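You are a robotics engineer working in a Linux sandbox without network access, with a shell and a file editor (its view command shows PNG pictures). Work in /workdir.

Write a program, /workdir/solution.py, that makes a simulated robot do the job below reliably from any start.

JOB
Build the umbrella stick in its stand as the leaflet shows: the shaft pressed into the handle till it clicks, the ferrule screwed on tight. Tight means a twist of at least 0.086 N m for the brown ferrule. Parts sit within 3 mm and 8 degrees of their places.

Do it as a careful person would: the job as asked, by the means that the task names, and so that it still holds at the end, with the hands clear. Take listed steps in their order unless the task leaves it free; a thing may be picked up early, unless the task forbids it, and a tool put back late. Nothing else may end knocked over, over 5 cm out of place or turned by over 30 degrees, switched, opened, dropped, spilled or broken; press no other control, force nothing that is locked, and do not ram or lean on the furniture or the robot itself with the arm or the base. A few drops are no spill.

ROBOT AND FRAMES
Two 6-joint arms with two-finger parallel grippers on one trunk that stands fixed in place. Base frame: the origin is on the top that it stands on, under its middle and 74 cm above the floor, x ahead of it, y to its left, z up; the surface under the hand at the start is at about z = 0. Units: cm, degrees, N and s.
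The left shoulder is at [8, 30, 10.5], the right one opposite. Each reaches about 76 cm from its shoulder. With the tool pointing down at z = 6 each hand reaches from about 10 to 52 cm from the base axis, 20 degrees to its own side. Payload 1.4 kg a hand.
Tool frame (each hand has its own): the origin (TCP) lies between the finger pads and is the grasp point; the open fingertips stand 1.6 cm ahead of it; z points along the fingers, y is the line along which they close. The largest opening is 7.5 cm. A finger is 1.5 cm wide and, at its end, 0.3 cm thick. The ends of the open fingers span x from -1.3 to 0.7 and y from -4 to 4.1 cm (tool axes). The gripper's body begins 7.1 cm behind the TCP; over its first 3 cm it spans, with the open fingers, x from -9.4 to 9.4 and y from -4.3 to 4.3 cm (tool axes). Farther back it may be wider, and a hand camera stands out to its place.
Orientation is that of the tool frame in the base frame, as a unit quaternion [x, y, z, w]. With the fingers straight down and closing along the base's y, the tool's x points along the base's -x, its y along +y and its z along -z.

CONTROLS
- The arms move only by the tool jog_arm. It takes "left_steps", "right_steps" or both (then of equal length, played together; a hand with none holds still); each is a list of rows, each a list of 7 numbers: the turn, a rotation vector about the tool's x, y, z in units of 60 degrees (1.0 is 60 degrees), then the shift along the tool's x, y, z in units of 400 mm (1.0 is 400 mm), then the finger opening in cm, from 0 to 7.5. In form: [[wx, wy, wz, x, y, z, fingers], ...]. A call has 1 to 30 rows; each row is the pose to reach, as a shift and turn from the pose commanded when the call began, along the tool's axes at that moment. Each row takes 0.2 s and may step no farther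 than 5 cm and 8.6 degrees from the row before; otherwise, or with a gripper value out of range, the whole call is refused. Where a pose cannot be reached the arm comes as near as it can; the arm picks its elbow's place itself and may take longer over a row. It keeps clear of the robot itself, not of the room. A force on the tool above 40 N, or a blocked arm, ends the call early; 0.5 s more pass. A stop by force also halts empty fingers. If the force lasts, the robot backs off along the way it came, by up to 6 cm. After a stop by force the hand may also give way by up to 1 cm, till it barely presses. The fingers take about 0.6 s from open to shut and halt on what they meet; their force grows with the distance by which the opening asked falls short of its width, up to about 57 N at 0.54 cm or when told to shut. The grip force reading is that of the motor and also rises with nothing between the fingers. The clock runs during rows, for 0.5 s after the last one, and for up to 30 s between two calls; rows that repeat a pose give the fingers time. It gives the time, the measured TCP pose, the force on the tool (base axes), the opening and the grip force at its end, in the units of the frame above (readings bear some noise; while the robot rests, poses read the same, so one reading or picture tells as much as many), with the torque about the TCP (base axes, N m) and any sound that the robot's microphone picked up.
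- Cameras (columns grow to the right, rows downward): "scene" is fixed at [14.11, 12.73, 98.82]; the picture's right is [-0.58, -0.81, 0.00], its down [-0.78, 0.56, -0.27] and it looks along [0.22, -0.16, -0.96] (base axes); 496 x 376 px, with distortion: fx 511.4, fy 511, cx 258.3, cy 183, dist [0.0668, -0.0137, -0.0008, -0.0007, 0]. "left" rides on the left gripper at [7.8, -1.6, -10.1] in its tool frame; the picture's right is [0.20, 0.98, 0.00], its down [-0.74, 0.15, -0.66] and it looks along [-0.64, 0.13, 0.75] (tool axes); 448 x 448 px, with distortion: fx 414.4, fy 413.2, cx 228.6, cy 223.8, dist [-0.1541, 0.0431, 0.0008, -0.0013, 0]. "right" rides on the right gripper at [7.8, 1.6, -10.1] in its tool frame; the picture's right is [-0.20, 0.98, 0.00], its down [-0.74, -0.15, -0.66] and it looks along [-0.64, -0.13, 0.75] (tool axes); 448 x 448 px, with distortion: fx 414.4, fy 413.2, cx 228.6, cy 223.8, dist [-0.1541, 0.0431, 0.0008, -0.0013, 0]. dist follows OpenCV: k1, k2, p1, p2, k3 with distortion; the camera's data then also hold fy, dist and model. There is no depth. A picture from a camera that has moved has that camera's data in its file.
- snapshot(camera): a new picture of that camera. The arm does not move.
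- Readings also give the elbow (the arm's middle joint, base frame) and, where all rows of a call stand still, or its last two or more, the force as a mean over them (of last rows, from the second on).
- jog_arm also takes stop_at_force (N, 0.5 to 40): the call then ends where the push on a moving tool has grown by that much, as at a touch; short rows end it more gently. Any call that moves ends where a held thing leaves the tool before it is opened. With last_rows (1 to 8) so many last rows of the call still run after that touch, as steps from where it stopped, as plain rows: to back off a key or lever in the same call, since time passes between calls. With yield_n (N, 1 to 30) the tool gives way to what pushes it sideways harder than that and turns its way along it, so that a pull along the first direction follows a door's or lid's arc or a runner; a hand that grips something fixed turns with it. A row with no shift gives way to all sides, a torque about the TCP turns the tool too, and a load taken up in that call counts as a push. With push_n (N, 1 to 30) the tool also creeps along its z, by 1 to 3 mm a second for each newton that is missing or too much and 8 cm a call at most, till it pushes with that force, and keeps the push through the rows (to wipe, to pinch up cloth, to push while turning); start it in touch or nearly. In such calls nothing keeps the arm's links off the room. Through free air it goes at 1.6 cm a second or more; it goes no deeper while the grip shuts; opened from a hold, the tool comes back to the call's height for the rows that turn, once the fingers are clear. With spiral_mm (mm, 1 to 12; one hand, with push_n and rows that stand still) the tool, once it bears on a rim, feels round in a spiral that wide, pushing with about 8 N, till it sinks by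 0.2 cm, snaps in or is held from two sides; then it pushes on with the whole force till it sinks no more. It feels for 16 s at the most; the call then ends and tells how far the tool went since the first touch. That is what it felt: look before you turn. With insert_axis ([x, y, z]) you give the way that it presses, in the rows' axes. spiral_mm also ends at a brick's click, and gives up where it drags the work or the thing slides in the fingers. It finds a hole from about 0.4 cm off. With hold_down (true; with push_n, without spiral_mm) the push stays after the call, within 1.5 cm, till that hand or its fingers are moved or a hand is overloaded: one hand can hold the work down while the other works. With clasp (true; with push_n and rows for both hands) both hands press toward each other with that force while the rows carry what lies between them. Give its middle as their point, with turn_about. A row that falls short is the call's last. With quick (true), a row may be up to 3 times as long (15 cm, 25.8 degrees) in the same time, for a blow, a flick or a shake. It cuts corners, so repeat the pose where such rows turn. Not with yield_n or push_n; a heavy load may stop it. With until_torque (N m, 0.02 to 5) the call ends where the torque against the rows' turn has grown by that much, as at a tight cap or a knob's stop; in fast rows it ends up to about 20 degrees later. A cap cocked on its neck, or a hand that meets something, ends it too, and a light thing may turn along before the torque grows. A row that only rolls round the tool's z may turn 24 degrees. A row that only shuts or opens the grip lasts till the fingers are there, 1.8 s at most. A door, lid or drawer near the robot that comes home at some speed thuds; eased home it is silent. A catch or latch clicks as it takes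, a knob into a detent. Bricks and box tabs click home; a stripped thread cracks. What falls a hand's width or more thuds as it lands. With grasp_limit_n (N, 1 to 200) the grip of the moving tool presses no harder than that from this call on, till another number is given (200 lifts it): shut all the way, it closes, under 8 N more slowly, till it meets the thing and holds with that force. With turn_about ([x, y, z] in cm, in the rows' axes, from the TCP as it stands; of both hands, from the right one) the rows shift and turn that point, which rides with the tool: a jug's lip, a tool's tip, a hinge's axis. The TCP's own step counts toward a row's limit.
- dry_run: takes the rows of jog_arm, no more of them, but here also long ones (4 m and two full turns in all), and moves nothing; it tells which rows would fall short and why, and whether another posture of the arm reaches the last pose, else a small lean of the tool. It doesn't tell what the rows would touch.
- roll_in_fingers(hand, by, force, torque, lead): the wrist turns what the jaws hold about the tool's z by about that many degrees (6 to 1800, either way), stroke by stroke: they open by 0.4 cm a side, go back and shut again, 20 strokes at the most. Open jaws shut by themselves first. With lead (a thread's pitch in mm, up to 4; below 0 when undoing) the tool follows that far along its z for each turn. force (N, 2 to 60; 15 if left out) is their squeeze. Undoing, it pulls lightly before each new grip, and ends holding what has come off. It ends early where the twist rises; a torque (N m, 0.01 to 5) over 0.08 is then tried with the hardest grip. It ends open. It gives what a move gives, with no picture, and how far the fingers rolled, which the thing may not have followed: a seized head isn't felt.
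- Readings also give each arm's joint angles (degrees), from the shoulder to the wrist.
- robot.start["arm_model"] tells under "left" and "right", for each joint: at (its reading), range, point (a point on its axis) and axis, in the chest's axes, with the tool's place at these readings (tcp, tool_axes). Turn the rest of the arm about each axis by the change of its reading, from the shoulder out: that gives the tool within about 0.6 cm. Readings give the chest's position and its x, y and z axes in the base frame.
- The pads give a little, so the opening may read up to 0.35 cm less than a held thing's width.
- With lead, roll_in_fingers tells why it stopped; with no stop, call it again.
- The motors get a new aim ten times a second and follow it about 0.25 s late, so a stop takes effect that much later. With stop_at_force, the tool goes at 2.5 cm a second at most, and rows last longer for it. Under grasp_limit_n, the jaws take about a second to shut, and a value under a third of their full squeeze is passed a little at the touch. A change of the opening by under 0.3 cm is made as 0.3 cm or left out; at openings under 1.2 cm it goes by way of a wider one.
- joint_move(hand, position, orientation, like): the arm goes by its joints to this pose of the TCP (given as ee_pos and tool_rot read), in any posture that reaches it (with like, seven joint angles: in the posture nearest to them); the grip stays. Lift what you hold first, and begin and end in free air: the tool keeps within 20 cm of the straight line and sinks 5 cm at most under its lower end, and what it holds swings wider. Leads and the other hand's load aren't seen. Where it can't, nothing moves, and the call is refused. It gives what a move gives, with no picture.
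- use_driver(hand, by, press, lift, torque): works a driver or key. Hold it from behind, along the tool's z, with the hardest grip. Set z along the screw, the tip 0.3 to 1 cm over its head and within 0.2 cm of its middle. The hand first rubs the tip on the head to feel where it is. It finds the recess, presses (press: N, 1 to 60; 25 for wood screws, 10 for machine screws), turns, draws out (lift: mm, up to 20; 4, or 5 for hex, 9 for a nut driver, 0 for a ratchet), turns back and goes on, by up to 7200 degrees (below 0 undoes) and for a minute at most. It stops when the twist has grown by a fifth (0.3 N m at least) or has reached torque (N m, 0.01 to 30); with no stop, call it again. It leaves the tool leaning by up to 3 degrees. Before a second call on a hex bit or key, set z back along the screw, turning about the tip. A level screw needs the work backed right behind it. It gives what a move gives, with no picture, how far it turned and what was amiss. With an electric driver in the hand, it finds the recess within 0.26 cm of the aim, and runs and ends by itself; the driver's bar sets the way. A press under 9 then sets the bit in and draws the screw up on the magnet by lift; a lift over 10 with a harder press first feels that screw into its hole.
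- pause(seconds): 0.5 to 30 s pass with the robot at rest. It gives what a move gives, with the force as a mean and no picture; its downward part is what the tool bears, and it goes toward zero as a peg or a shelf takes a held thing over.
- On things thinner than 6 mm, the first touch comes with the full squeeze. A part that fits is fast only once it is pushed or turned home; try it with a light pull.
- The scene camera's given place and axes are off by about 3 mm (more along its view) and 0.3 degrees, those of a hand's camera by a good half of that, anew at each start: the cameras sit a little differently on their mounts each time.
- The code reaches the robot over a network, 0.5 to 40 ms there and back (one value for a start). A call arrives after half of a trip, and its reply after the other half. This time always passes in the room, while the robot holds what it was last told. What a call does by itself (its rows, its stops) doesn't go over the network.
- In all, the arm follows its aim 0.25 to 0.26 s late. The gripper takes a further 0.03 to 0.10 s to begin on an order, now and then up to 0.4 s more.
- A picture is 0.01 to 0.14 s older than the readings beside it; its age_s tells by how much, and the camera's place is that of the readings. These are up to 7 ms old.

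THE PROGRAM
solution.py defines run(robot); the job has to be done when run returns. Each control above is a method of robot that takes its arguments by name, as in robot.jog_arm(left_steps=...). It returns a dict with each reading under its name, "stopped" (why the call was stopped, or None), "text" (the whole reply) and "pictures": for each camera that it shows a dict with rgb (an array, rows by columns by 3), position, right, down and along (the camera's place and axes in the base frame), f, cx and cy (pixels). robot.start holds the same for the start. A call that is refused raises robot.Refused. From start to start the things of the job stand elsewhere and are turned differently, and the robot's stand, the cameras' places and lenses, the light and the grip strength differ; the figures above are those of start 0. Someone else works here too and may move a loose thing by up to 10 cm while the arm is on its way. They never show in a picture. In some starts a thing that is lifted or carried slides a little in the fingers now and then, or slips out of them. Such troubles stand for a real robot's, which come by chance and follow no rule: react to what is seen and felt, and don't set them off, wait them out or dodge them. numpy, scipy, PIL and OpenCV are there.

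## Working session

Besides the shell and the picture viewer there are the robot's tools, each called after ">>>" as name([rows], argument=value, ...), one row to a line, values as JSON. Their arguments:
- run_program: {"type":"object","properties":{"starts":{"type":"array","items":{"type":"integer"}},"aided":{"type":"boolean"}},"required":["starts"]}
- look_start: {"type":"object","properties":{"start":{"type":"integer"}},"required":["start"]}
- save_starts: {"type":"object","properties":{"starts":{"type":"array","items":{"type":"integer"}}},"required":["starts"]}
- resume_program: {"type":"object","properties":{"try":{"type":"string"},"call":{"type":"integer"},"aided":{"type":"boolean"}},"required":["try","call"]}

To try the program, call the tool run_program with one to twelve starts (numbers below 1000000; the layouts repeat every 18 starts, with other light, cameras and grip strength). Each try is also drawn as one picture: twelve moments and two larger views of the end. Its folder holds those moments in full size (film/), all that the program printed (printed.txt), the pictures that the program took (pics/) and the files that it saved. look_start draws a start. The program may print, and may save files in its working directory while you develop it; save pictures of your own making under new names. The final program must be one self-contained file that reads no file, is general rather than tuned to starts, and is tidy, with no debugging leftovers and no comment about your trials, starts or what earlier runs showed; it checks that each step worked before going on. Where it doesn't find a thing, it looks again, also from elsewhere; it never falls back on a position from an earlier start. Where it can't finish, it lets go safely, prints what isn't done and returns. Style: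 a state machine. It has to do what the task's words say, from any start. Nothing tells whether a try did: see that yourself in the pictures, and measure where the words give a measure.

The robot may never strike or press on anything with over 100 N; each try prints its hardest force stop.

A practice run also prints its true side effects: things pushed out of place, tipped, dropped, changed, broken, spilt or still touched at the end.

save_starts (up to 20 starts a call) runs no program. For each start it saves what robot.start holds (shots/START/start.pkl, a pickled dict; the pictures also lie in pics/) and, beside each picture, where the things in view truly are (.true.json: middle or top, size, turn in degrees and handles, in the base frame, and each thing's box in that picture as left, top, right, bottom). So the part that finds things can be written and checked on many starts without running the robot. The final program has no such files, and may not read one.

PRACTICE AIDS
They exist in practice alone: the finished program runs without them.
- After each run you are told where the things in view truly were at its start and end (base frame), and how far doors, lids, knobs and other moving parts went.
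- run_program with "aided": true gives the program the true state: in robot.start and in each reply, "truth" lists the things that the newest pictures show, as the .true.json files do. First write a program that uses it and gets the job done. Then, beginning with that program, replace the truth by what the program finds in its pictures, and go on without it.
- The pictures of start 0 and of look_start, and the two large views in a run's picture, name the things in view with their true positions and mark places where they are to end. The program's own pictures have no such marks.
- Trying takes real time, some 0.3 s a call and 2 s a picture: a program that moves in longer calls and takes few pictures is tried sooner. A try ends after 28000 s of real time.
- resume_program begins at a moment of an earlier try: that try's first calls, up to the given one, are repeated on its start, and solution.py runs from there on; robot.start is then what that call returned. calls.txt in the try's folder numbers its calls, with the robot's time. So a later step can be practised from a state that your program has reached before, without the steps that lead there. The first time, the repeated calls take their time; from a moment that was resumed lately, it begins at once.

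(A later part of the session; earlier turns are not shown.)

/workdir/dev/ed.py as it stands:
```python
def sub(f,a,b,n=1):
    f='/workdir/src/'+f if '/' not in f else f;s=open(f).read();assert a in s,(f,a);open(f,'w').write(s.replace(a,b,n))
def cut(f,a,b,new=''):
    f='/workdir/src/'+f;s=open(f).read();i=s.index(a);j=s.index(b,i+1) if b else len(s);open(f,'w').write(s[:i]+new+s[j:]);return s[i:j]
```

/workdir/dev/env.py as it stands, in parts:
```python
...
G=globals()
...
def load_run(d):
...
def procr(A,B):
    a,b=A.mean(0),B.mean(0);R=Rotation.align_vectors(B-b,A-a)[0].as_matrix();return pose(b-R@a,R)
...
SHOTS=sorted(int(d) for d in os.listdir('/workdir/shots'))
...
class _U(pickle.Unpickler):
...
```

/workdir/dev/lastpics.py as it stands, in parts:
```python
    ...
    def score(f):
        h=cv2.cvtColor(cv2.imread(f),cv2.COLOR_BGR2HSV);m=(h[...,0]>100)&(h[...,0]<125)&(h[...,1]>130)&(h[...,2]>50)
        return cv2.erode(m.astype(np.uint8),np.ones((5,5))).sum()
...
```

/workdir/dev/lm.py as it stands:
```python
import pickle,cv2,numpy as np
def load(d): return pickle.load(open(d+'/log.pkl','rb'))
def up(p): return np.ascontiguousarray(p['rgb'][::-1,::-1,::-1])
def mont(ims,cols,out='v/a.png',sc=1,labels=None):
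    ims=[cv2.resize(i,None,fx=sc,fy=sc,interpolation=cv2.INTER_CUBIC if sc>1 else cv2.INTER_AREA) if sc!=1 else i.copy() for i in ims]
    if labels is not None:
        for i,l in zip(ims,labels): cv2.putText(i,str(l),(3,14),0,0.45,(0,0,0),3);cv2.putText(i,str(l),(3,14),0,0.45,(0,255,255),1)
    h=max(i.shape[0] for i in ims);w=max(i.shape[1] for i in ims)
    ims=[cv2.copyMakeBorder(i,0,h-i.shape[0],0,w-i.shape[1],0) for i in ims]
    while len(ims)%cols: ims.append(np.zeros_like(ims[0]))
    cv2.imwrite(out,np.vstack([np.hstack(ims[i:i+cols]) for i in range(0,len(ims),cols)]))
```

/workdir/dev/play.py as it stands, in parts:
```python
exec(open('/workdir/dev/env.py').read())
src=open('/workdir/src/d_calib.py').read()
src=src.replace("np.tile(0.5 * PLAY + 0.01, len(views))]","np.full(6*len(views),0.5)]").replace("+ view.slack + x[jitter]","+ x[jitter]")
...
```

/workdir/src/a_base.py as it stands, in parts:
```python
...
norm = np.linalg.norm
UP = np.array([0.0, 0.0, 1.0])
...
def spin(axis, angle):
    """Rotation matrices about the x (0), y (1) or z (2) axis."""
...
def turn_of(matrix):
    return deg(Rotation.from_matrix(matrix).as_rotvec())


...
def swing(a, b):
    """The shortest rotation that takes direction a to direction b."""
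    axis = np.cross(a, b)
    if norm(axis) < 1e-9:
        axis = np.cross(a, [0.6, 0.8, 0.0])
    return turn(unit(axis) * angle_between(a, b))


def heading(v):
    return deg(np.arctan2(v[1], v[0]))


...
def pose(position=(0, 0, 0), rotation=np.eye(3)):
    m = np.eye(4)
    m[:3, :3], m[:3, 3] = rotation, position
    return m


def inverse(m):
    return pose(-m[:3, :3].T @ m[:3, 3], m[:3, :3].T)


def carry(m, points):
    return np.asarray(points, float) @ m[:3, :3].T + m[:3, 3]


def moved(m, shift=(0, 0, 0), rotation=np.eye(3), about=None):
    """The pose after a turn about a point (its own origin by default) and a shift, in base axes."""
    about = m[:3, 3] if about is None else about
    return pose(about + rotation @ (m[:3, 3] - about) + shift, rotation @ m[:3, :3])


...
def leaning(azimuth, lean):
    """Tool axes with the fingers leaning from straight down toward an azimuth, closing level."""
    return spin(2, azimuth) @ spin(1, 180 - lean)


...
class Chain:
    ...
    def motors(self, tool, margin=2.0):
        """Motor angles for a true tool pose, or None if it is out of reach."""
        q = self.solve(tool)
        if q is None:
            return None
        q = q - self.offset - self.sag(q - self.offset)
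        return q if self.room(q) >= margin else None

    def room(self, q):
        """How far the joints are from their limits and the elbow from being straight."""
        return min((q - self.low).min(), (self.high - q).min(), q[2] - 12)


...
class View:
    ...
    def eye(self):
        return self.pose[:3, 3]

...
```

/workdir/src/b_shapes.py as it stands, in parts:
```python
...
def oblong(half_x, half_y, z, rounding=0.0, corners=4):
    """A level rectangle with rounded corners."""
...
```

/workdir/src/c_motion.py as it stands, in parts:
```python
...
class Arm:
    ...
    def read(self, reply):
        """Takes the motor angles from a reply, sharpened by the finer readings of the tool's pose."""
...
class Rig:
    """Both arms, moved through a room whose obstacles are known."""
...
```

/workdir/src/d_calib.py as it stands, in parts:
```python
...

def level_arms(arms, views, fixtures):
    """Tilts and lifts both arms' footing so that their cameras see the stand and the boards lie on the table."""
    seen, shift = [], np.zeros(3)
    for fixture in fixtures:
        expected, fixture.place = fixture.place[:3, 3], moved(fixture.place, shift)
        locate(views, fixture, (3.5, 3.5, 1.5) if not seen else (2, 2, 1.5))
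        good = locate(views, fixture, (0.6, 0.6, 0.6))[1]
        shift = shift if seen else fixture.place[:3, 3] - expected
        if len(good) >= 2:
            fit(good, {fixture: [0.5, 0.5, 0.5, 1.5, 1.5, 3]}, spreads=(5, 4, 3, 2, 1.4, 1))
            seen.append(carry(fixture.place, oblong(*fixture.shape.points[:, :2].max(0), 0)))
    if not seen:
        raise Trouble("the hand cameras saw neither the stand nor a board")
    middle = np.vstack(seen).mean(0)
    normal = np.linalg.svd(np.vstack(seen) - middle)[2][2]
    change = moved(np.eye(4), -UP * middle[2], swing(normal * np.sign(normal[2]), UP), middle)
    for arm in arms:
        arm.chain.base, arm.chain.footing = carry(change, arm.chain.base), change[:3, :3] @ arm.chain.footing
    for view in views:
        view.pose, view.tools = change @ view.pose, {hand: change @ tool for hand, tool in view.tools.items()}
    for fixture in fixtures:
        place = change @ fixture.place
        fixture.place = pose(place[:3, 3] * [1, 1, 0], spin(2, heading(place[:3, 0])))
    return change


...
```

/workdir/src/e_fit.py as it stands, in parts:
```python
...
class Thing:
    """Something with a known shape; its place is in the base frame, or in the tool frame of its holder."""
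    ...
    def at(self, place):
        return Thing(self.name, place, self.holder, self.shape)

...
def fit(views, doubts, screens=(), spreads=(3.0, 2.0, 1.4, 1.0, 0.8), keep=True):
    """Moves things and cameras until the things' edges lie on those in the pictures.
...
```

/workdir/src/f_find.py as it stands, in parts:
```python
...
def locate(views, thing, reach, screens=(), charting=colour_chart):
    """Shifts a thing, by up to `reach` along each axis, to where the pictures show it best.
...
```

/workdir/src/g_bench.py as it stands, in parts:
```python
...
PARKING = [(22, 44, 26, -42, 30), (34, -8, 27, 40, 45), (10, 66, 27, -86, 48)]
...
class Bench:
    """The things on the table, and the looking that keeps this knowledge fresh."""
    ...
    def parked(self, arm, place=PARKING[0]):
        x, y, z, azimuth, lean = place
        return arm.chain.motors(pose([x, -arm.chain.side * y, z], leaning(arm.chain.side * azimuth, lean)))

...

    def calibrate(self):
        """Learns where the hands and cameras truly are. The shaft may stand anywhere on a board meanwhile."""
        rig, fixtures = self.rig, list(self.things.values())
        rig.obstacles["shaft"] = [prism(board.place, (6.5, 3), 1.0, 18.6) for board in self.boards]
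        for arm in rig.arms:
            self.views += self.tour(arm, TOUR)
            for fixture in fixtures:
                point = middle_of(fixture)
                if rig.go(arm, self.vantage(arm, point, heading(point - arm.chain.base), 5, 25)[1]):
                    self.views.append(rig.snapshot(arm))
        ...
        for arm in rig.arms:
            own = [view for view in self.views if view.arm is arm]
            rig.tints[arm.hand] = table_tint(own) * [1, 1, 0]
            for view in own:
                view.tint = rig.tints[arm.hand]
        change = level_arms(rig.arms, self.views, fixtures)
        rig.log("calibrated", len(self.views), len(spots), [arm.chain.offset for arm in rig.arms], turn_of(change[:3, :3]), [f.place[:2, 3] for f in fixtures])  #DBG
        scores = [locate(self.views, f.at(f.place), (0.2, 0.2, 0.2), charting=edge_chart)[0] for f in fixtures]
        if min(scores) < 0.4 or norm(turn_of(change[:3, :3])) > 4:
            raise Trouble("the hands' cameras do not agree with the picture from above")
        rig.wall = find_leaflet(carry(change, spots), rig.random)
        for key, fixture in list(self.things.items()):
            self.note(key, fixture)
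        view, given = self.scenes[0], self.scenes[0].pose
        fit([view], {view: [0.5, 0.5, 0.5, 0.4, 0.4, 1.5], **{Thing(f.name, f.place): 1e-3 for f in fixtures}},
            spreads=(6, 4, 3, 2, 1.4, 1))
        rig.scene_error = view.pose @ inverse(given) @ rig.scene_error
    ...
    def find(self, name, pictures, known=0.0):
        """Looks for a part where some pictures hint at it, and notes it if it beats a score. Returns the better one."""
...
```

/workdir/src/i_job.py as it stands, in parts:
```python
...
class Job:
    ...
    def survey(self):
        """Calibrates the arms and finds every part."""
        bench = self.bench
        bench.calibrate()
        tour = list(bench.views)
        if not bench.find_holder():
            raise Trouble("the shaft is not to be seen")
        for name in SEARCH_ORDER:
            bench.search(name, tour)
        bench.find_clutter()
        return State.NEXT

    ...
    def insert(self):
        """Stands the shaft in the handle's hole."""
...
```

```bash
cd /workdir && cat > /tmp/lv.py <<'E'
exec(open('/workdir/dev/env.py').read())
exec(open('/tmp/lvnew.py').read())
for fn in sys.argv[3:]:
  for extra in map(float,sys.argv[2].split(',')):
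    for nm in sys.argv[1].split(','):
        f=G[nm]
        arms,H,fx=_U(open(fn,'rb')).load()
        for v in H: v.rgb=cv2.imdecode(v.rgb,1)
        fx=[(n,moved(p,rotation=spin(2,extra),about=np.array([8,0,0]))) for n,p in fx]
        F=[Thing(n,p) for n,p in fx];t=time.time()
        ch=f(arms,H,F);t=time.time()-t
        P=np.vstack([carry(p,oblong(4,4,0)) for n,p in fx]);Q=np.vstack([carry(x.place,oblong(4,4,0)) for x in F]);M=procr(P,Q)
        print(fn[8:-4],extra,nm[6:],turn_of(ch[:3,:3])[:2],'yaw %.1f res %.2f'%(turn_of(M[:3,:3])[2],norm(carry(M,P)-Q,axis=1).max()),np.array([locate(H,x.at(x.place),(0.2,)*3,charting=edge_chart)[0] for x in F]),'%.0fs'%t,flush=True)
E
cat > /tmp/lvnew.py <<'E'
def place_fixture(views, fixture, reach):
    options = []
    for angle in (0, -4, 4):
        option = fixture.at(moved(fixture.place, rotation=spin(2, angle)))
        locate(views, option, reach)
        good = locate(views, option, (0.6, 0.6, 0.6))[1]
        if len(good) >= 2:
            fit(good, {option: [0.5, 0.5, 0.5, 1.5, 1.5, 3]}, spreads=(5, 4, 3, 2, 1.4, 1))
            options.append((locate(good, option.at(option.place), (0.1, 0.1, 0.1), (), edge_chart)[0], option.place))
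    if VERB: print('   ',fixture.name,np.array([s for s,_ in options]))
    score, fixture.place = max(options, key=lambda option: option[0], default=(0, fixture.place))
    return score
VERB=0
def level_new(arms, views, fixtures):
    seen, guess = [], np.eye(4)
    for fixture in fixtures:
        expected, fixture.place = fixture.place, guess @ fixture.place
        if place_fixture(views, fixture, (2, 2, 1.2) if seen else (4.5, 4.5, 1.5)):
            if not seen:
                found = fixture.place
                guess = moved(expected, (found - expected)[:3, 3], spin(2, heading(found[:3, 0]) - heading(expected[:3, 0]))) @ inverse(expected)
            seen.append(carry(fixture.place, oblong(*fixture.shape.points[:, :2].max(0), 0)))
    middle = np.vstack(seen).mean(0)
    normal = np.linalg.svd(np.vstack(seen) - middle)[2][2]
    change = moved(np.eye(4), -UP * middle[2], swing(normal * np.sign(normal[2]), UP), middle)
    for view in views:
        view.pose, view.tools = change @ view.pose, {hand: change @ tool for hand, tool in view.tools.items()}
    for fixture in fixtures:
        place = change @ fixture.place
        fixture.place = pose(place[:3, 3] * [1, 1, 0], spin(2, heading(place[:3, 0])))
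    return change
E
A="/tmp/lv_034_start385.pkl /tmp/lv_038_start431.pkl /tmp/lv_038_start435.pkl"; B="/tmp/lv_038_start421.pkl /tmp/lv_036_start403.pkl /tmp/lv_038_start432.pkl"
time (OMP_NUM_THREADS=1 python /tmp/lv.py level_arms,level_new 0,3,-3 $A >/tmp/o1 2>&1 & OMP_NUM_THREADS=1 python /tmp/lv.py level_arms,level_new 0,3,-3 $B > /tmp/o2 2>&1; wait); cat /tmp/o1 /tmp/o2 | cut -c1-120
```

```text
034_start385 0.0 arms [-1.23 -0.51] yaw -1.9 res 0.80 [0.65 0.58 0.42] 2s
034_start385 0.0 new [-1.21 -0.5 ] yaw -1.9 res 0.79 [0.65 0.58 0.41] 7s
034_start385 3.0 arms [-1.92 -1.47] yaw -5.0 res 0.81 [0.62 0.54 0.41] 2s
034_start385 3.0 new [-1.21 -0.5 ] yaw -4.9 res 0.79 [0.65 0.58 0.41] 6s
034_start385 -3.0 arms [-1.22 -0.5 ] yaw 1.1 res 0.80 [0.65 0.58 0.42] 2s
034_start385 -3.0 new [-1.21 -0.5 ] yaw 1.1 res 0.79 [0.65 0.58 0.41] 6s
038_start431 0.0 arms [-0.49 -0.79] yaw -0.9 res 0.23 [0.55 0.54 0.67] 2s
038_start431 0.0 new [-0.49 -0.79] yaw -0.9 res 0.23 [0.55 0.54 0.67] 7s
038_start431 3.0 arms [-0.49 -0.8 ] yaw -3.9 res 0.23 [0.55 0.54 0.67] 2s
038_start431 3.0 new [-0.49 -0.79] yaw -3.9 res 0.23 [0.55 0.54 0.67] 8s
038_start431 -3.0 arms [-1.35 -0.08] yaw 3.0 res 1.10 [0.5  0.53 0.39] 2s
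038_start431 -3.0 new [-0.49 -0.79] yaw 2.1 res 0.23 [0.55 0.54 0.67] 6s
038_start435 0.0 arms [-0.08 -1.62] yaw -2.9 res 0.17 [0.56 0.58 0.6 ] 2s
038_start435 0.0 new [-0.08 -1.63] yaw -2.9 res 0.17 [0.56 0.58 0.6 ] 7s
038_start435 3.0 arms [-0.07 -1.62] yaw -5.9 res 0.17 [0.56 0.58 0.6 ] 2s
038_start435 3.0 new [-0.08 -1.63] yaw -5.9 res 0.17 [0.56 0.58 0.6 ] 7s
038_start435 -3.0 arms [-0.08 -1.63] yaw 0.1 res 0.17 [0.56 0.58 0.6 ] 2s
038_start435 -3.0 new [-0.08 -1.63] yaw 0.1 res 0.17 [0.56 0.58 0.6 ] 7s
038_start421 0.0 arms [-1.78 -1.53] yaw -1.8 res 0.75 [0.56 0.53 0.39] 3s
038_start421 0.0 new [-1.2  -0.61] yaw -1.5 res 0.82 [0.6  0.55 0.38] 9s
038_start421 3.0 arms [-2.25 -1.23] yaw -4.1 res 1.20 [0.55 0.5  0.36] 3s
038_start421 3.0 new [-1.2  -0.61] yaw -4.5 res 0.82 [0.6  0.55 0.38] 8s
038_start421 -3.0 arms [-1.79 -1.54] yaw 1.2 res 0.75 [0.56 0.53 0.43] 2s
038_start421 -3.0 new [-1.2  -0.61] yaw 1.5 res 0.82 [0.6  0.55 0.38] 9s
036_start403 0.0 arms [-0.52 -0.91] yaw -2.9 res 0.16 [0.64 0.58 0.56] 2s
036_start403 0.0 new [-0.52 -0.91] yaw -2.9 res 0.16 [0.64 0.58 0.56] 6s
036_start403 3.0 arms [-1.13 -1.82] yaw -6.0 res 0.19 [0.61 0.59 0.52] 2s
036_start403 3.0 new [-0.52 -0.9 ] yaw -5.9 res 0.16 [0.64 0.58 0.56] 6s
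036_start403 -3.0 arms [-0.52 -0.91] yaw 0.1 res 0.16 [0.64 0.58 0.56] 2s
036_start403 -3.0 new [-0.52 -0.9 ] yaw 0.1 res 0.16 [0.64 0.58 0.56] 6s
038_start432 0.0 arms [-0.19 -0.63] yaw 1.8 res 0.19 [0.65 0.69 0.64] 4s
038_start432 0.0 new [-0.19 -0.62] yaw 1.8 res 0.19 [0.65 0.69 0.63] 15s
038_start432 3.0 arms [-0.19 -0.62] yaw -1.2 res 0.19 [0.65 0.69 0.63] 4s
038_start432 3.0 new [-0.19 -0.62] yaw -1.2 res 0.19 [0.65 0.69 0.63] 15s
038_start432 -3.0 arms [-0.18 -0.62] yaw 4.8 res 0.19 [0.65 0.7  0.64] 4s
038_start432 -3.0 new [-0.19 -0.62] yaw 4.8 res 0.19 [0.65 0.69 0.63] 14s
real	2m16.168s
user	3m45.967s
sys	0m3.178s
```

```bash
cd /workdir && cat > /tmp/lvnew.py <<'E'
def place_fixture(views, fixture, trials):
    options = []
    for angle, reach, charting in trials:
        option = fixture.at(moved(fixture.place, rotation=spin(2, angle)))
        locate(views, option, reach, (), charting)
        good = locate(views, option, (0.6, 0.6, 0.6), (), charting)[1]
        if len(good) >= 2:
            fit(good, {option: [0.5, 0.5, 0.5, 1.5, 1.5, 3]}, spreads=(5, 4, 3, 2, 1.4, 1))
            options.append((locate(good, option.at(option.place), (0.1, 0.1, 0.1), (), edge_chart)[0], option.place))
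    if VERB: print('   ',fixture.name,np.array([s for s,_ in options]))
    score, fixture.place = max(options, key=lambda option: option[0], default=(0, fixture.place))
    return score
VERB=1
def level_new(arms, views, fixtures):
    seen, guess = [], np.eye(4)
    for fixture in fixtures:
        expected, fixture.place = fixture.place, guess @ fixture.place
        trials=[(0,(2,2,1.5),colour_chart),(0,(0.5,0.5,0.8),edge_chart),(0,(0.5,0.5,0.8),joint_chart)] if seen else [(a,(4.5,4.5,1.5),colour_chart) for a in (0,-4,4)]
        if place_fixture(views, fixture, trials):
            if not seen:
                found = fixture.place
                guess = moved(expected, (found - expected)[:3, 3], spin(2, heading(found[:3, 0]) - heading(expected[:3, 0]))) @ inverse(expected)
            seen.append(carry(fixture.place, oblong(*fixture.shape.points[:, :2].max(0), 0)))
    middle = np.vstack(seen).mean(0)
    normal = np.linalg.svd(np.vstack(seen) - middle)[2][2]
    change = moved(np.eye(4), -UP * middle[2], swing(normal * np.sign(normal[2]), UP), middle)
    for view in views:
        view.pose, view.tools = change @ view.pose, {hand: change @ tool for hand, tool in view.tools.items()}
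    for fixture in fixtures:
        place = change @ fixture.place
        fixture.place = pose(place[:3, 3] * [1, 1, 0], spin(2, heading(place[:3, 0])))
    return change
E
A="/tmp/lv_034_start385.pkl /tmp/lv_038_start431.pkl /tmp/lv_038_start435.pkl"; B="/tmp/lv_038_start421.pkl /tmp/lv_036_start403.pkl /tmp/lv_038_start432.pkl"
time (OMP_NUM_THREADS=1 python /tmp/lv.py level_new 0 $A >/tmp/o1 2>&1 & OMP_NUM_THREADS=1 python /tmp/lv.py level_new 0 $B > /tmp/o2 2>&1; wait); cat /tmp/o1 /tmp/o2 | cut -c1-120
```

```text
    stand [0.69 0.69 0.69]
    board [0.64 0.59 0.64]
    board [0.53 0.56 0.53]
034_start385 0.0 new [-0.9  -1.11] yaw -2.5 res 0.32 [0.67 0.59 0.55] 8s
    stand [0.56 0.56 0.56]
    board [0.51 0.57 0.51]
    board [0.68 0.69 0.68]
038_start431 0.0 new [-0.37 -0.5 ] yaw -1.3 res 0.13 [0.55 0.57 0.67] 10s
    stand [0.56 0.56 0.56]
    board [0.57 0.58 0.57]
    board [0.62 0.62 0.62]
038_start435 0.0 new [-0.09 -1.61] yaw -2.8 res 0.18 [0.56 0.58 0.6 ] 10s
    stand [0.63 0.63 0.63]
    board [0.61 0.55 0.61]
    board [0.49 0.51 0.49]
038_start421 0.0 new [-0.76 -0.73] yaw -2.1 res 0.48 [0.61 0.56 0.46] 10s
    stand [0.63 0.63 0.63]
    board [0.62 0.58 0.62]
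    board [0.59 0.56 0.59]
036_start403 0.0 new [-0.52 -0.91] yaw -2.9 res 0.16 [0.64 0.58 0.56] 8s
    stand [0.66 0.66 0.66]
    board [0.69 0.69 0.69]
    board [0.65 0.64 0.65]
038_start432 0.0 new [-0.19 -0.62] yaw 1.8 res 0.19 [0.65 0.7  0.63] 18s
real	0m40.105s
user	1m8.689s
sys	0m1.082s
```

```bash
cd /workdir && python - <<'E'
import sys; sys.path.insert(0,'dev')
from ed import sub
sub('d_calib.py','''def level_arms(arms, views, fixtures):
    """Tilts and lifts both arms' footing so that their cameras see the stand and the boards lie on the table."""
    seen, shift = [], np.zeros(3)
    for fixture in fixtures:
        expected, fixture.place = fixture.place[:3, 3], moved(fixture.place, shift)
        locate(views, fixture, (3.5, 3.5, 1.5) if not seen else (2, 2, 1.5))
        good = locate(views, fixture, (0.6, 0.6, 0.6))[1]
        shift = shift if seen else fixture.place[:3, 3] - expected
        if len(good) >= 2:
            fit(good, {fixture: [0.5, 0.5, 0.5, 1.5, 1.5, 3]}, spreads=(5, 4, 3, 2, 1.4, 1))
            seen.append(carry(fixture.place, oblong(*fixture.shape.points[:, :2].max(0), 0)))
''','''def place_fixture(views, fixture, searches):
    """Moves a fixture to the best place that some searches (a turn, a reach, a charting) find. Returns its score."""
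    options = []
    for angle, reach, charting in searches:
        option = fixture.at(moved(fixture.place, rotation=spin(2, angle)))
        locate(views, option, reach, (), charting)
        good = locate(views, option, (0.6, 0.6, 0.6), (), charting)[1]
        if len(good) >= 2:
            fit(good, {option: [0.5, 0.5, 0.5, 1.5, 1.5, 3]}, spreads=(5, 4, 3, 2, 1.4, 1))
            options.append((locate(good, option.at(option.place), (0.1, 0.1, 0.1), (), edge_chart)[0], option.place))
    score, fixture.place = max(options, key=lambda option: option[0], default=(0.0, fixture.place))
    return score


def level_arms(arms, views, fixtures):
    """Tilts and lifts both arms' footing so that their cameras see the stand and the boards lie on the table."""
    wide = [(angle, (4.5, 4.5, 1.5), colour_chart) for angle in (0, -4, 4)]
    narrow = [(0, (2, 2, 1.5), colour_chart), (0, (0.5, 0.5, 0.8), edge_chart)]
    seen, guess = [], np.eye(4)
    for fixture in fixtures:
        expected, fixture.place = fixture.place, guess @ fixture.place
        if place_fixture(views, fixture, narrow if seen else wide):
            if not seen:
                guess = pose(fixture.place[:3, 3], spin(2, heading(fixture.place[:3, 0]))) @ inverse(expected)
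            seen.append(carry(fixture.place, oblong(*fixture.shape.points[:, :2].max(0), 0)))
''')
sub('g_bench.py','''        return arm.chain.motors(pose([x, -arm.chain.side * y, z], leaning(arm.chain.side * azimuth, lean)))''','''        return arm.nominal.motors(pose([x, -arm.chain.side * y, z], leaning(arm.chain.side * azimuth, lean)))''')
E
cat > /tmp/p.py <<'E'
exec(open('/workdir/dev/env.py').read())
s,V,X=load_run('038_start421')
class R: start=s
rig=Rig(R);b=Bench(rig)
for a in rig.arms:
    print(a.chain.low,a.chain.high)
    for p in PARKING:
        q=b.parked(a,p);print(a.hand,q,a.chain.room(q))
for n in SHOTS:
    s=pickle.load(open(f'/workdir/shots/{n}/start.pkl','rb'));R.start=s;rig=Rig(R);b=Bench(rig)
    print(n,rig.left.nominal.base,rig.right.nominal.base,[round(float(a.chain.room(b.parked(a,p))),1) for a in rig.arms for p in PARKING]) if n%4==0 else 0
E
python /tmp/p.py | cut -c1-150 | head -24; : > /tmp/lvnew.py
A=$(ls /tmp/lv_*.pkl | awk 'NR%2==0'); B=$(ls /tmp/lv_*.pkl | awk 'NR%2==1')
time (OMP_NUM_THREADS=1 python /tmp/lv.py level_arms 0 $A >/tmp/o1 2>&1 & OMP_NUM_THREADS=1 python /tmp/lv.py level_arms 0 $B > /tmp/o2 2>&1; wait); cat /tmp/o1 /tmp/o2 | sort | cut -c1-120
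```

```text
[-148.  -88.    2.  -88.    2. -118.] [173. 118. 175.  88. 178. 118.]
left [-40.97 -22.1   91.57  79.84  90.52   0.89] 8.164783167744176
left [ 56.62  21.    53.22  60.9  101.73  11.92] 27.097152618886945
left [-82.84  -8.77  89.13  50.7   92.36   2.12] 37.29566831906863
[-148.  -88.    2.  -88.    2. -118.] [173. 118. 175.  88. 178. 118.]
right [-40.97 -22.1   91.57  79.84  90.52   0.89] 8.164783167744176
right [ 56.62  21.    53.22  60.9  101.73  11.92] 27.097152618886945
right [-82.84  -8.77  89.13  50.7   92.36   2.12] 37.29566831906863
0 [ 6.  30.  10.5] [  6.  -30.   10.5] [8.2, 27.1, 37.3, 8.2, 27.1, 37.3]
4 [ 6.  30.  10.5] [  6.  -30.   10.5] [8.2, 27.1, 37.3, 8.2, 27.1, 37.3]
8 [ 6.  30.  10.5] [  6.  -30.   10.5] [8.2, 27.1, 37.3, 8.2, 27.1, 37.3]
12 [ 6.  30.  10.5] [  6.  -30.   10.5] [8.2, 27.1, 37.3, 8.2, 27.1, 37.3]
16 [ 6.  30.  10.5] [  6.  -30.   10.5] [8.2, 27.1, 37.3, 8.2, 27.1, 37.3]
32 [ 6.  30.  10.5] [  6.  -30.   10.5] [8.2, 27.1, 37.3, 8.2, 27.1, 37.3]
104 [ 6.  30.  10.5] [  6.  -30.   10.5] [8.2, 27.1, 37.3, 8.2, 27.1, 37.3]
112 [ 6.  30.  10.5] [  6.  -30.   10.5] [8.2, 27.1, 37.3, 8.2, 27.1, 37.3]
116 [ 6.  30.  10.5] [  6.  -30.   10.5] [8.2, 27.1, 37.3, 8.2, 27.1, 37.3]
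120 [ 6.  30.  10.5] [  6.  -30.   10.5] [8.2, 27.1, 37.3, 8.2, 27.1, 37.3]
124 [ 6.  30.  10.5] [  6.  -30.   10.5] [8.2, 27.1, 37.3, 8.2, 27.1, 37.3]
140 [ 6.  30.  10.5] [  6.  -30.   10.5] [8.2, 27.1, 37.3, 8.2, 27.1, 37.3]
156 [ 6.  30.  10.5] [  6.  -30.   10.5] [8.2, 27.1, 37.3, 8.2, 27.1, 37.3]
176 [ 6.  30.  10.5] [  6.  -30.   10.5] [8.2, 27.1, 37.3, 8.2, 27.1, 37.3]
200 [ 6.  30.  10.5] [  6.  -30.   10.5] [8.2, 27.1, 37.3, 8.2, 27.1, 37.3]
204 [ 6.  30.  10.5] [  6.  -30.   10.5] [8.2, 27.1, 37.3, 8.2, 27.1, 37.3]
034_start375 0.0 arms [ 0.2  -1.21] yaw 1.0 res 0.12 [0.68 0.68 0.71] 11s
034_start376 0.0 arms [ 0.25 -0.91] yaw -0.3 res 0.09 [0.67 0.69 0.69] 9s
034_start377 0.0 arms [-0.21 -0.86] yaw -0.9 res 0.04 [0.61 0.65 0.62] 11s
034_start378 0.0 arms [-0.15 -0.72] yaw 1.3 res 0.08 [0.7  0.67 0.68] 12s
034_start379 0.0 arms [ 0.35 -1.08] yaw -1.5 res 0.10 [0.68 0.65 0.65] 5s
034_start380 0.0 arms [-0.16 -0.92] yaw -0.9 res 0.09 [0.63 0.64 0.64] 11s
034_start381 0.0 arms [-0.21 -1.74] yaw -3.1 res 0.12 [0.63 0.63 0.66] 7s
034_start382 0.0 arms [ 0.23 -0.86] yaw -1.0 res 0.16 [0.74 0.71 0.71] 8s
034_start383 0.0 arms [ 0.05 -1.31] yaw -0.5 res 0.08 [0.7  0.67 0.69] 13s
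034_start384 0.0 arms [ 0.5 -0.4] yaw 1.4 res 0.12 [0.65 0.63 0.65] 13s
034_start385 0.0 arms [-0.9  -1.12] yaw -2.5 res 0.32 [0.67 0.59 0.55] 7s
034_start386 0.0 arms [ 0.16 -1.11] yaw 0.5 res 0.09 [0.71 0.68 0.7 ] 13s
036_start401 0.0 arms [-0.   -1.23] yaw -0.9 res 0.05 [0.64 0.65 0.63] 12s
036_start402 0.0 arms [ 0.52 -0.67] yaw 1.0 res 0.13 [0.67 0.62 0.69] 12s
036_start403 0.0 arms [-0.52 -0.91] yaw -2.9 res 0.16 [0.64 0.58 0.56] 7s
036_start404 0.0 arms [ 0.11 -1.24] yaw 0.5 res 0.09 [0.69 0.72 0.74] 14s
036_start405 0.0 arms [-0.19 -1.25] yaw -0.2 res 0.10 [0.66 0.71 0.66] 9s
036_start406 0.0 arms [ 0.09 -0.38] yaw 0.5 res 0.12 [0.67 0.64 0.68] 9s
036_start407 0.0 arms [ 0.13 -0.87] yaw -1.0 res 0.09 [0.69 0.65 0.64] 7s
036_start408 0.0 arms [-0.25 -1.28] yaw -1.0 res 0.08 [0.63 0.64 0.59] 17s
036_start409 0.0 arms [ 0.11 -1.16] yaw -0.4 res 0.05 [0.65 0.67 0.66] 12s
036_start410 0.0 arms [-0.2  -0.81] yaw 0.6 res 0.09 [0.65 0.64 0.62] 11s
036_start411 0.0 arms [ 0.06 -1.19] yaw 1.4 res 0.06 [0.7  0.67 0.65] 12s
036_start412 0.0 arms [ 0.04 -0.97] yaw -0.0 res 0.07 [0.66 0.7  0.69] 9s
038_start421 0.0 arms [-0.76 -0.73] yaw -2.1 res 0.48 [0.61 0.56 0.46] 8s
038_start425 0.0 arms [ 0.11 -0.91] yaw -0.8 res 0.06 [0.69 0.66 0.64] 6s
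038_start426 0.0 arms [-0.24 -1.17] yaw -1.1 res 0.06 [0.68 0.65 0.63] 17s
038_start427 0.0 arms [ 0.06 -1.03] yaw -0.7 res 0.05 [0.62 0.65 0.64] 12s
038_start428 0.0 arms [-0.16 -0.93] yaw 1.0 res 0.16 [0.75 0.7  0.65] 10s
038_start429 0.0 arms [ 0.07 -1.12] yaw 1.6 res 0.04 [0.64 0.65 0.63] 12s
038_start430 0.0 arms [ 0.23 -0.88] yaw -0.1 res 0.09 [0.6  0.65 0.63] 9s
038_start431 0.0 arms [-0.37 -0.5 ] yaw -1.3 res 0.13 [0.55 0.57 0.67] 8s
038_start432 0.0 arms [-0.19 -0.62] yaw 1.8 res 0.19 [0.65 0.7  0.63] 14s
038_start433 0.0 arms [ 0.38 -1.09] yaw -1.4 res 0.09 [0.69 0.66 0.67] 6s
038_start434 0.0 arms [-0.2 -0.8] yaw -0.6 res 0.06 [0.63 0.63 0.61] 12s
038_start435 0.0 arms [-0.09 -1.61] yaw -2.8 res 0.18 [0.56 0.58 0.6 ] 8s
real	3m30.287s
user	6m41.435s
sys	0m5.260s
```

```bash
cd /workdir && cat > /tmp/lv2.py <<'E'
exec(open('/workdir/dev/env.py').read())
rng=np.random.default_rng(int(sys.argv[1]))
for fn in sys.argv[2:]:
        arms,H,fx=_U(open(fn,'rb')).load()
        for v in H: v.rgb=cv2.imdecode(v.rgb,1)
        k=rng.integers(3);d=rng.choice([4,7,12]);a=rng.choice([0,0,20,90])
        fx[k]=(fx[k][0],moved(fx[k][1],d*spin(2,rng.uniform(0,360))[:,0],spin(2,a)))
        F=[Thing(n,p) for n,p in fx];t=time.time()
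        ch=level_arms(arms,H,F);t=time.time()-t
        print(fn[8:-4],k,d,a,turn_of(ch[:3,:3])[:2],np.array([locate(H,x.at(x.place),(0.2,)*3,charting=edge_chart)[0] for x in F]),'%.0fs'%t,flush=True)
E
A=$(ls /tmp/lv_*.pkl | awk 'NR%4==0'); B=$(ls /tmp/lv_*.pkl | awk 'NR%4==1')
time (OMP_NUM_THREADS=1 python /tmp/lv2.py 1 $A >/tmp/o1 2>&1 & OMP_NUM_THREADS=1 python /tmp/lv2.py 2 $B > /tmp/o2 2>&1; wait); cat /tmp/o1 /tmp/o2 | sort | cut -c1-120
```

```text
034_start375 2 4 0 [-0.52 -1.54] [0.64 0.67 0.36] 12s
034_start378 1 7 90 [-0.58  1.55] [0.63 0.31 0.48] 15s
034_start379 0 7 0 [ 1.   -0.11] [0.33 0.26 0.16] 7s
034_start382 2 12 90 [-0.71 -0.74] [0.7  0.68 0.2 ] 6s
034_start383 2 12 90 [-1.21 -0.43] [0.65 0.62 0.26] 14s
034_start386 2 7 0 [ 0.69 -0.14] [0.68 0.62 0.39] 13s
036_start401 0 7 0 [5.41 0.76] [0.41 0.24 0.13] 13s
036_start404 2 7 20 [-1.79  0.25] [0.58 0.6  0.21] 16s
036_start405 0 7 0 [-0.18 -0.83] [0.66 0.43 0.43] 11s
036_start408 2 12 90 [-1.11 -0.43] [0.62 0.61 0.23] 14s
036_start409 0 12 20 [ 3.53 -1.94] [0.23 0.21 0.28] 7s
036_start412 1 7 90 [ 0.26 -1.39] [0.63 0.27 0.64] 10s
038_start421 0 7 90 [ 3.08 -1.61] [0.36 0.27 0.2 ] 7s
038_start427 0 7 90 [ 0.39 -1.66] [0.24 0.27 0.23] 8s
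038_start428 2 7 0 [ 1.18 -1.71] [0.67 0.64 0.33] 9s
038_start431 0 12 0 [ 1.86 -1.64] [0.24 0.21 0.23] 6s
038_start432 0 7 20 [3.75 3.  ] [0.46 0.31 0.22] 9s
038_start435 0 12 0 [ 0.93 -3.39] [0.16 0.24 0.21] 7s
real	1m45.294s
user	3m17.587s
sys	0m2.416s
```

```bash
cd /workdir && python - <<'E'
import sys; sys.path.insert(0,'dev')
from ed import sub
sub('g_bench.py','''    def calibrate(self):
        """Learns where the hands and cameras truly are. The shaft may stand anywhere on a board meanwhile."""''','''    def calibrate(self, least):
        """Learns where the hands and cameras truly are, and checks that each fixture then has some least score.

        The shaft may stand anywhere on a board meanwhile.
        """''')
sub('g_bench.py','if min(scores) < 0.4 or','if min(scores) < least or')
sub('i_job.py','bench.calibrate()','bench.calibrate(0.4 - 0.03 * self.troubles[None])')
E
python dev/build.py
```

```text
(no output)
```

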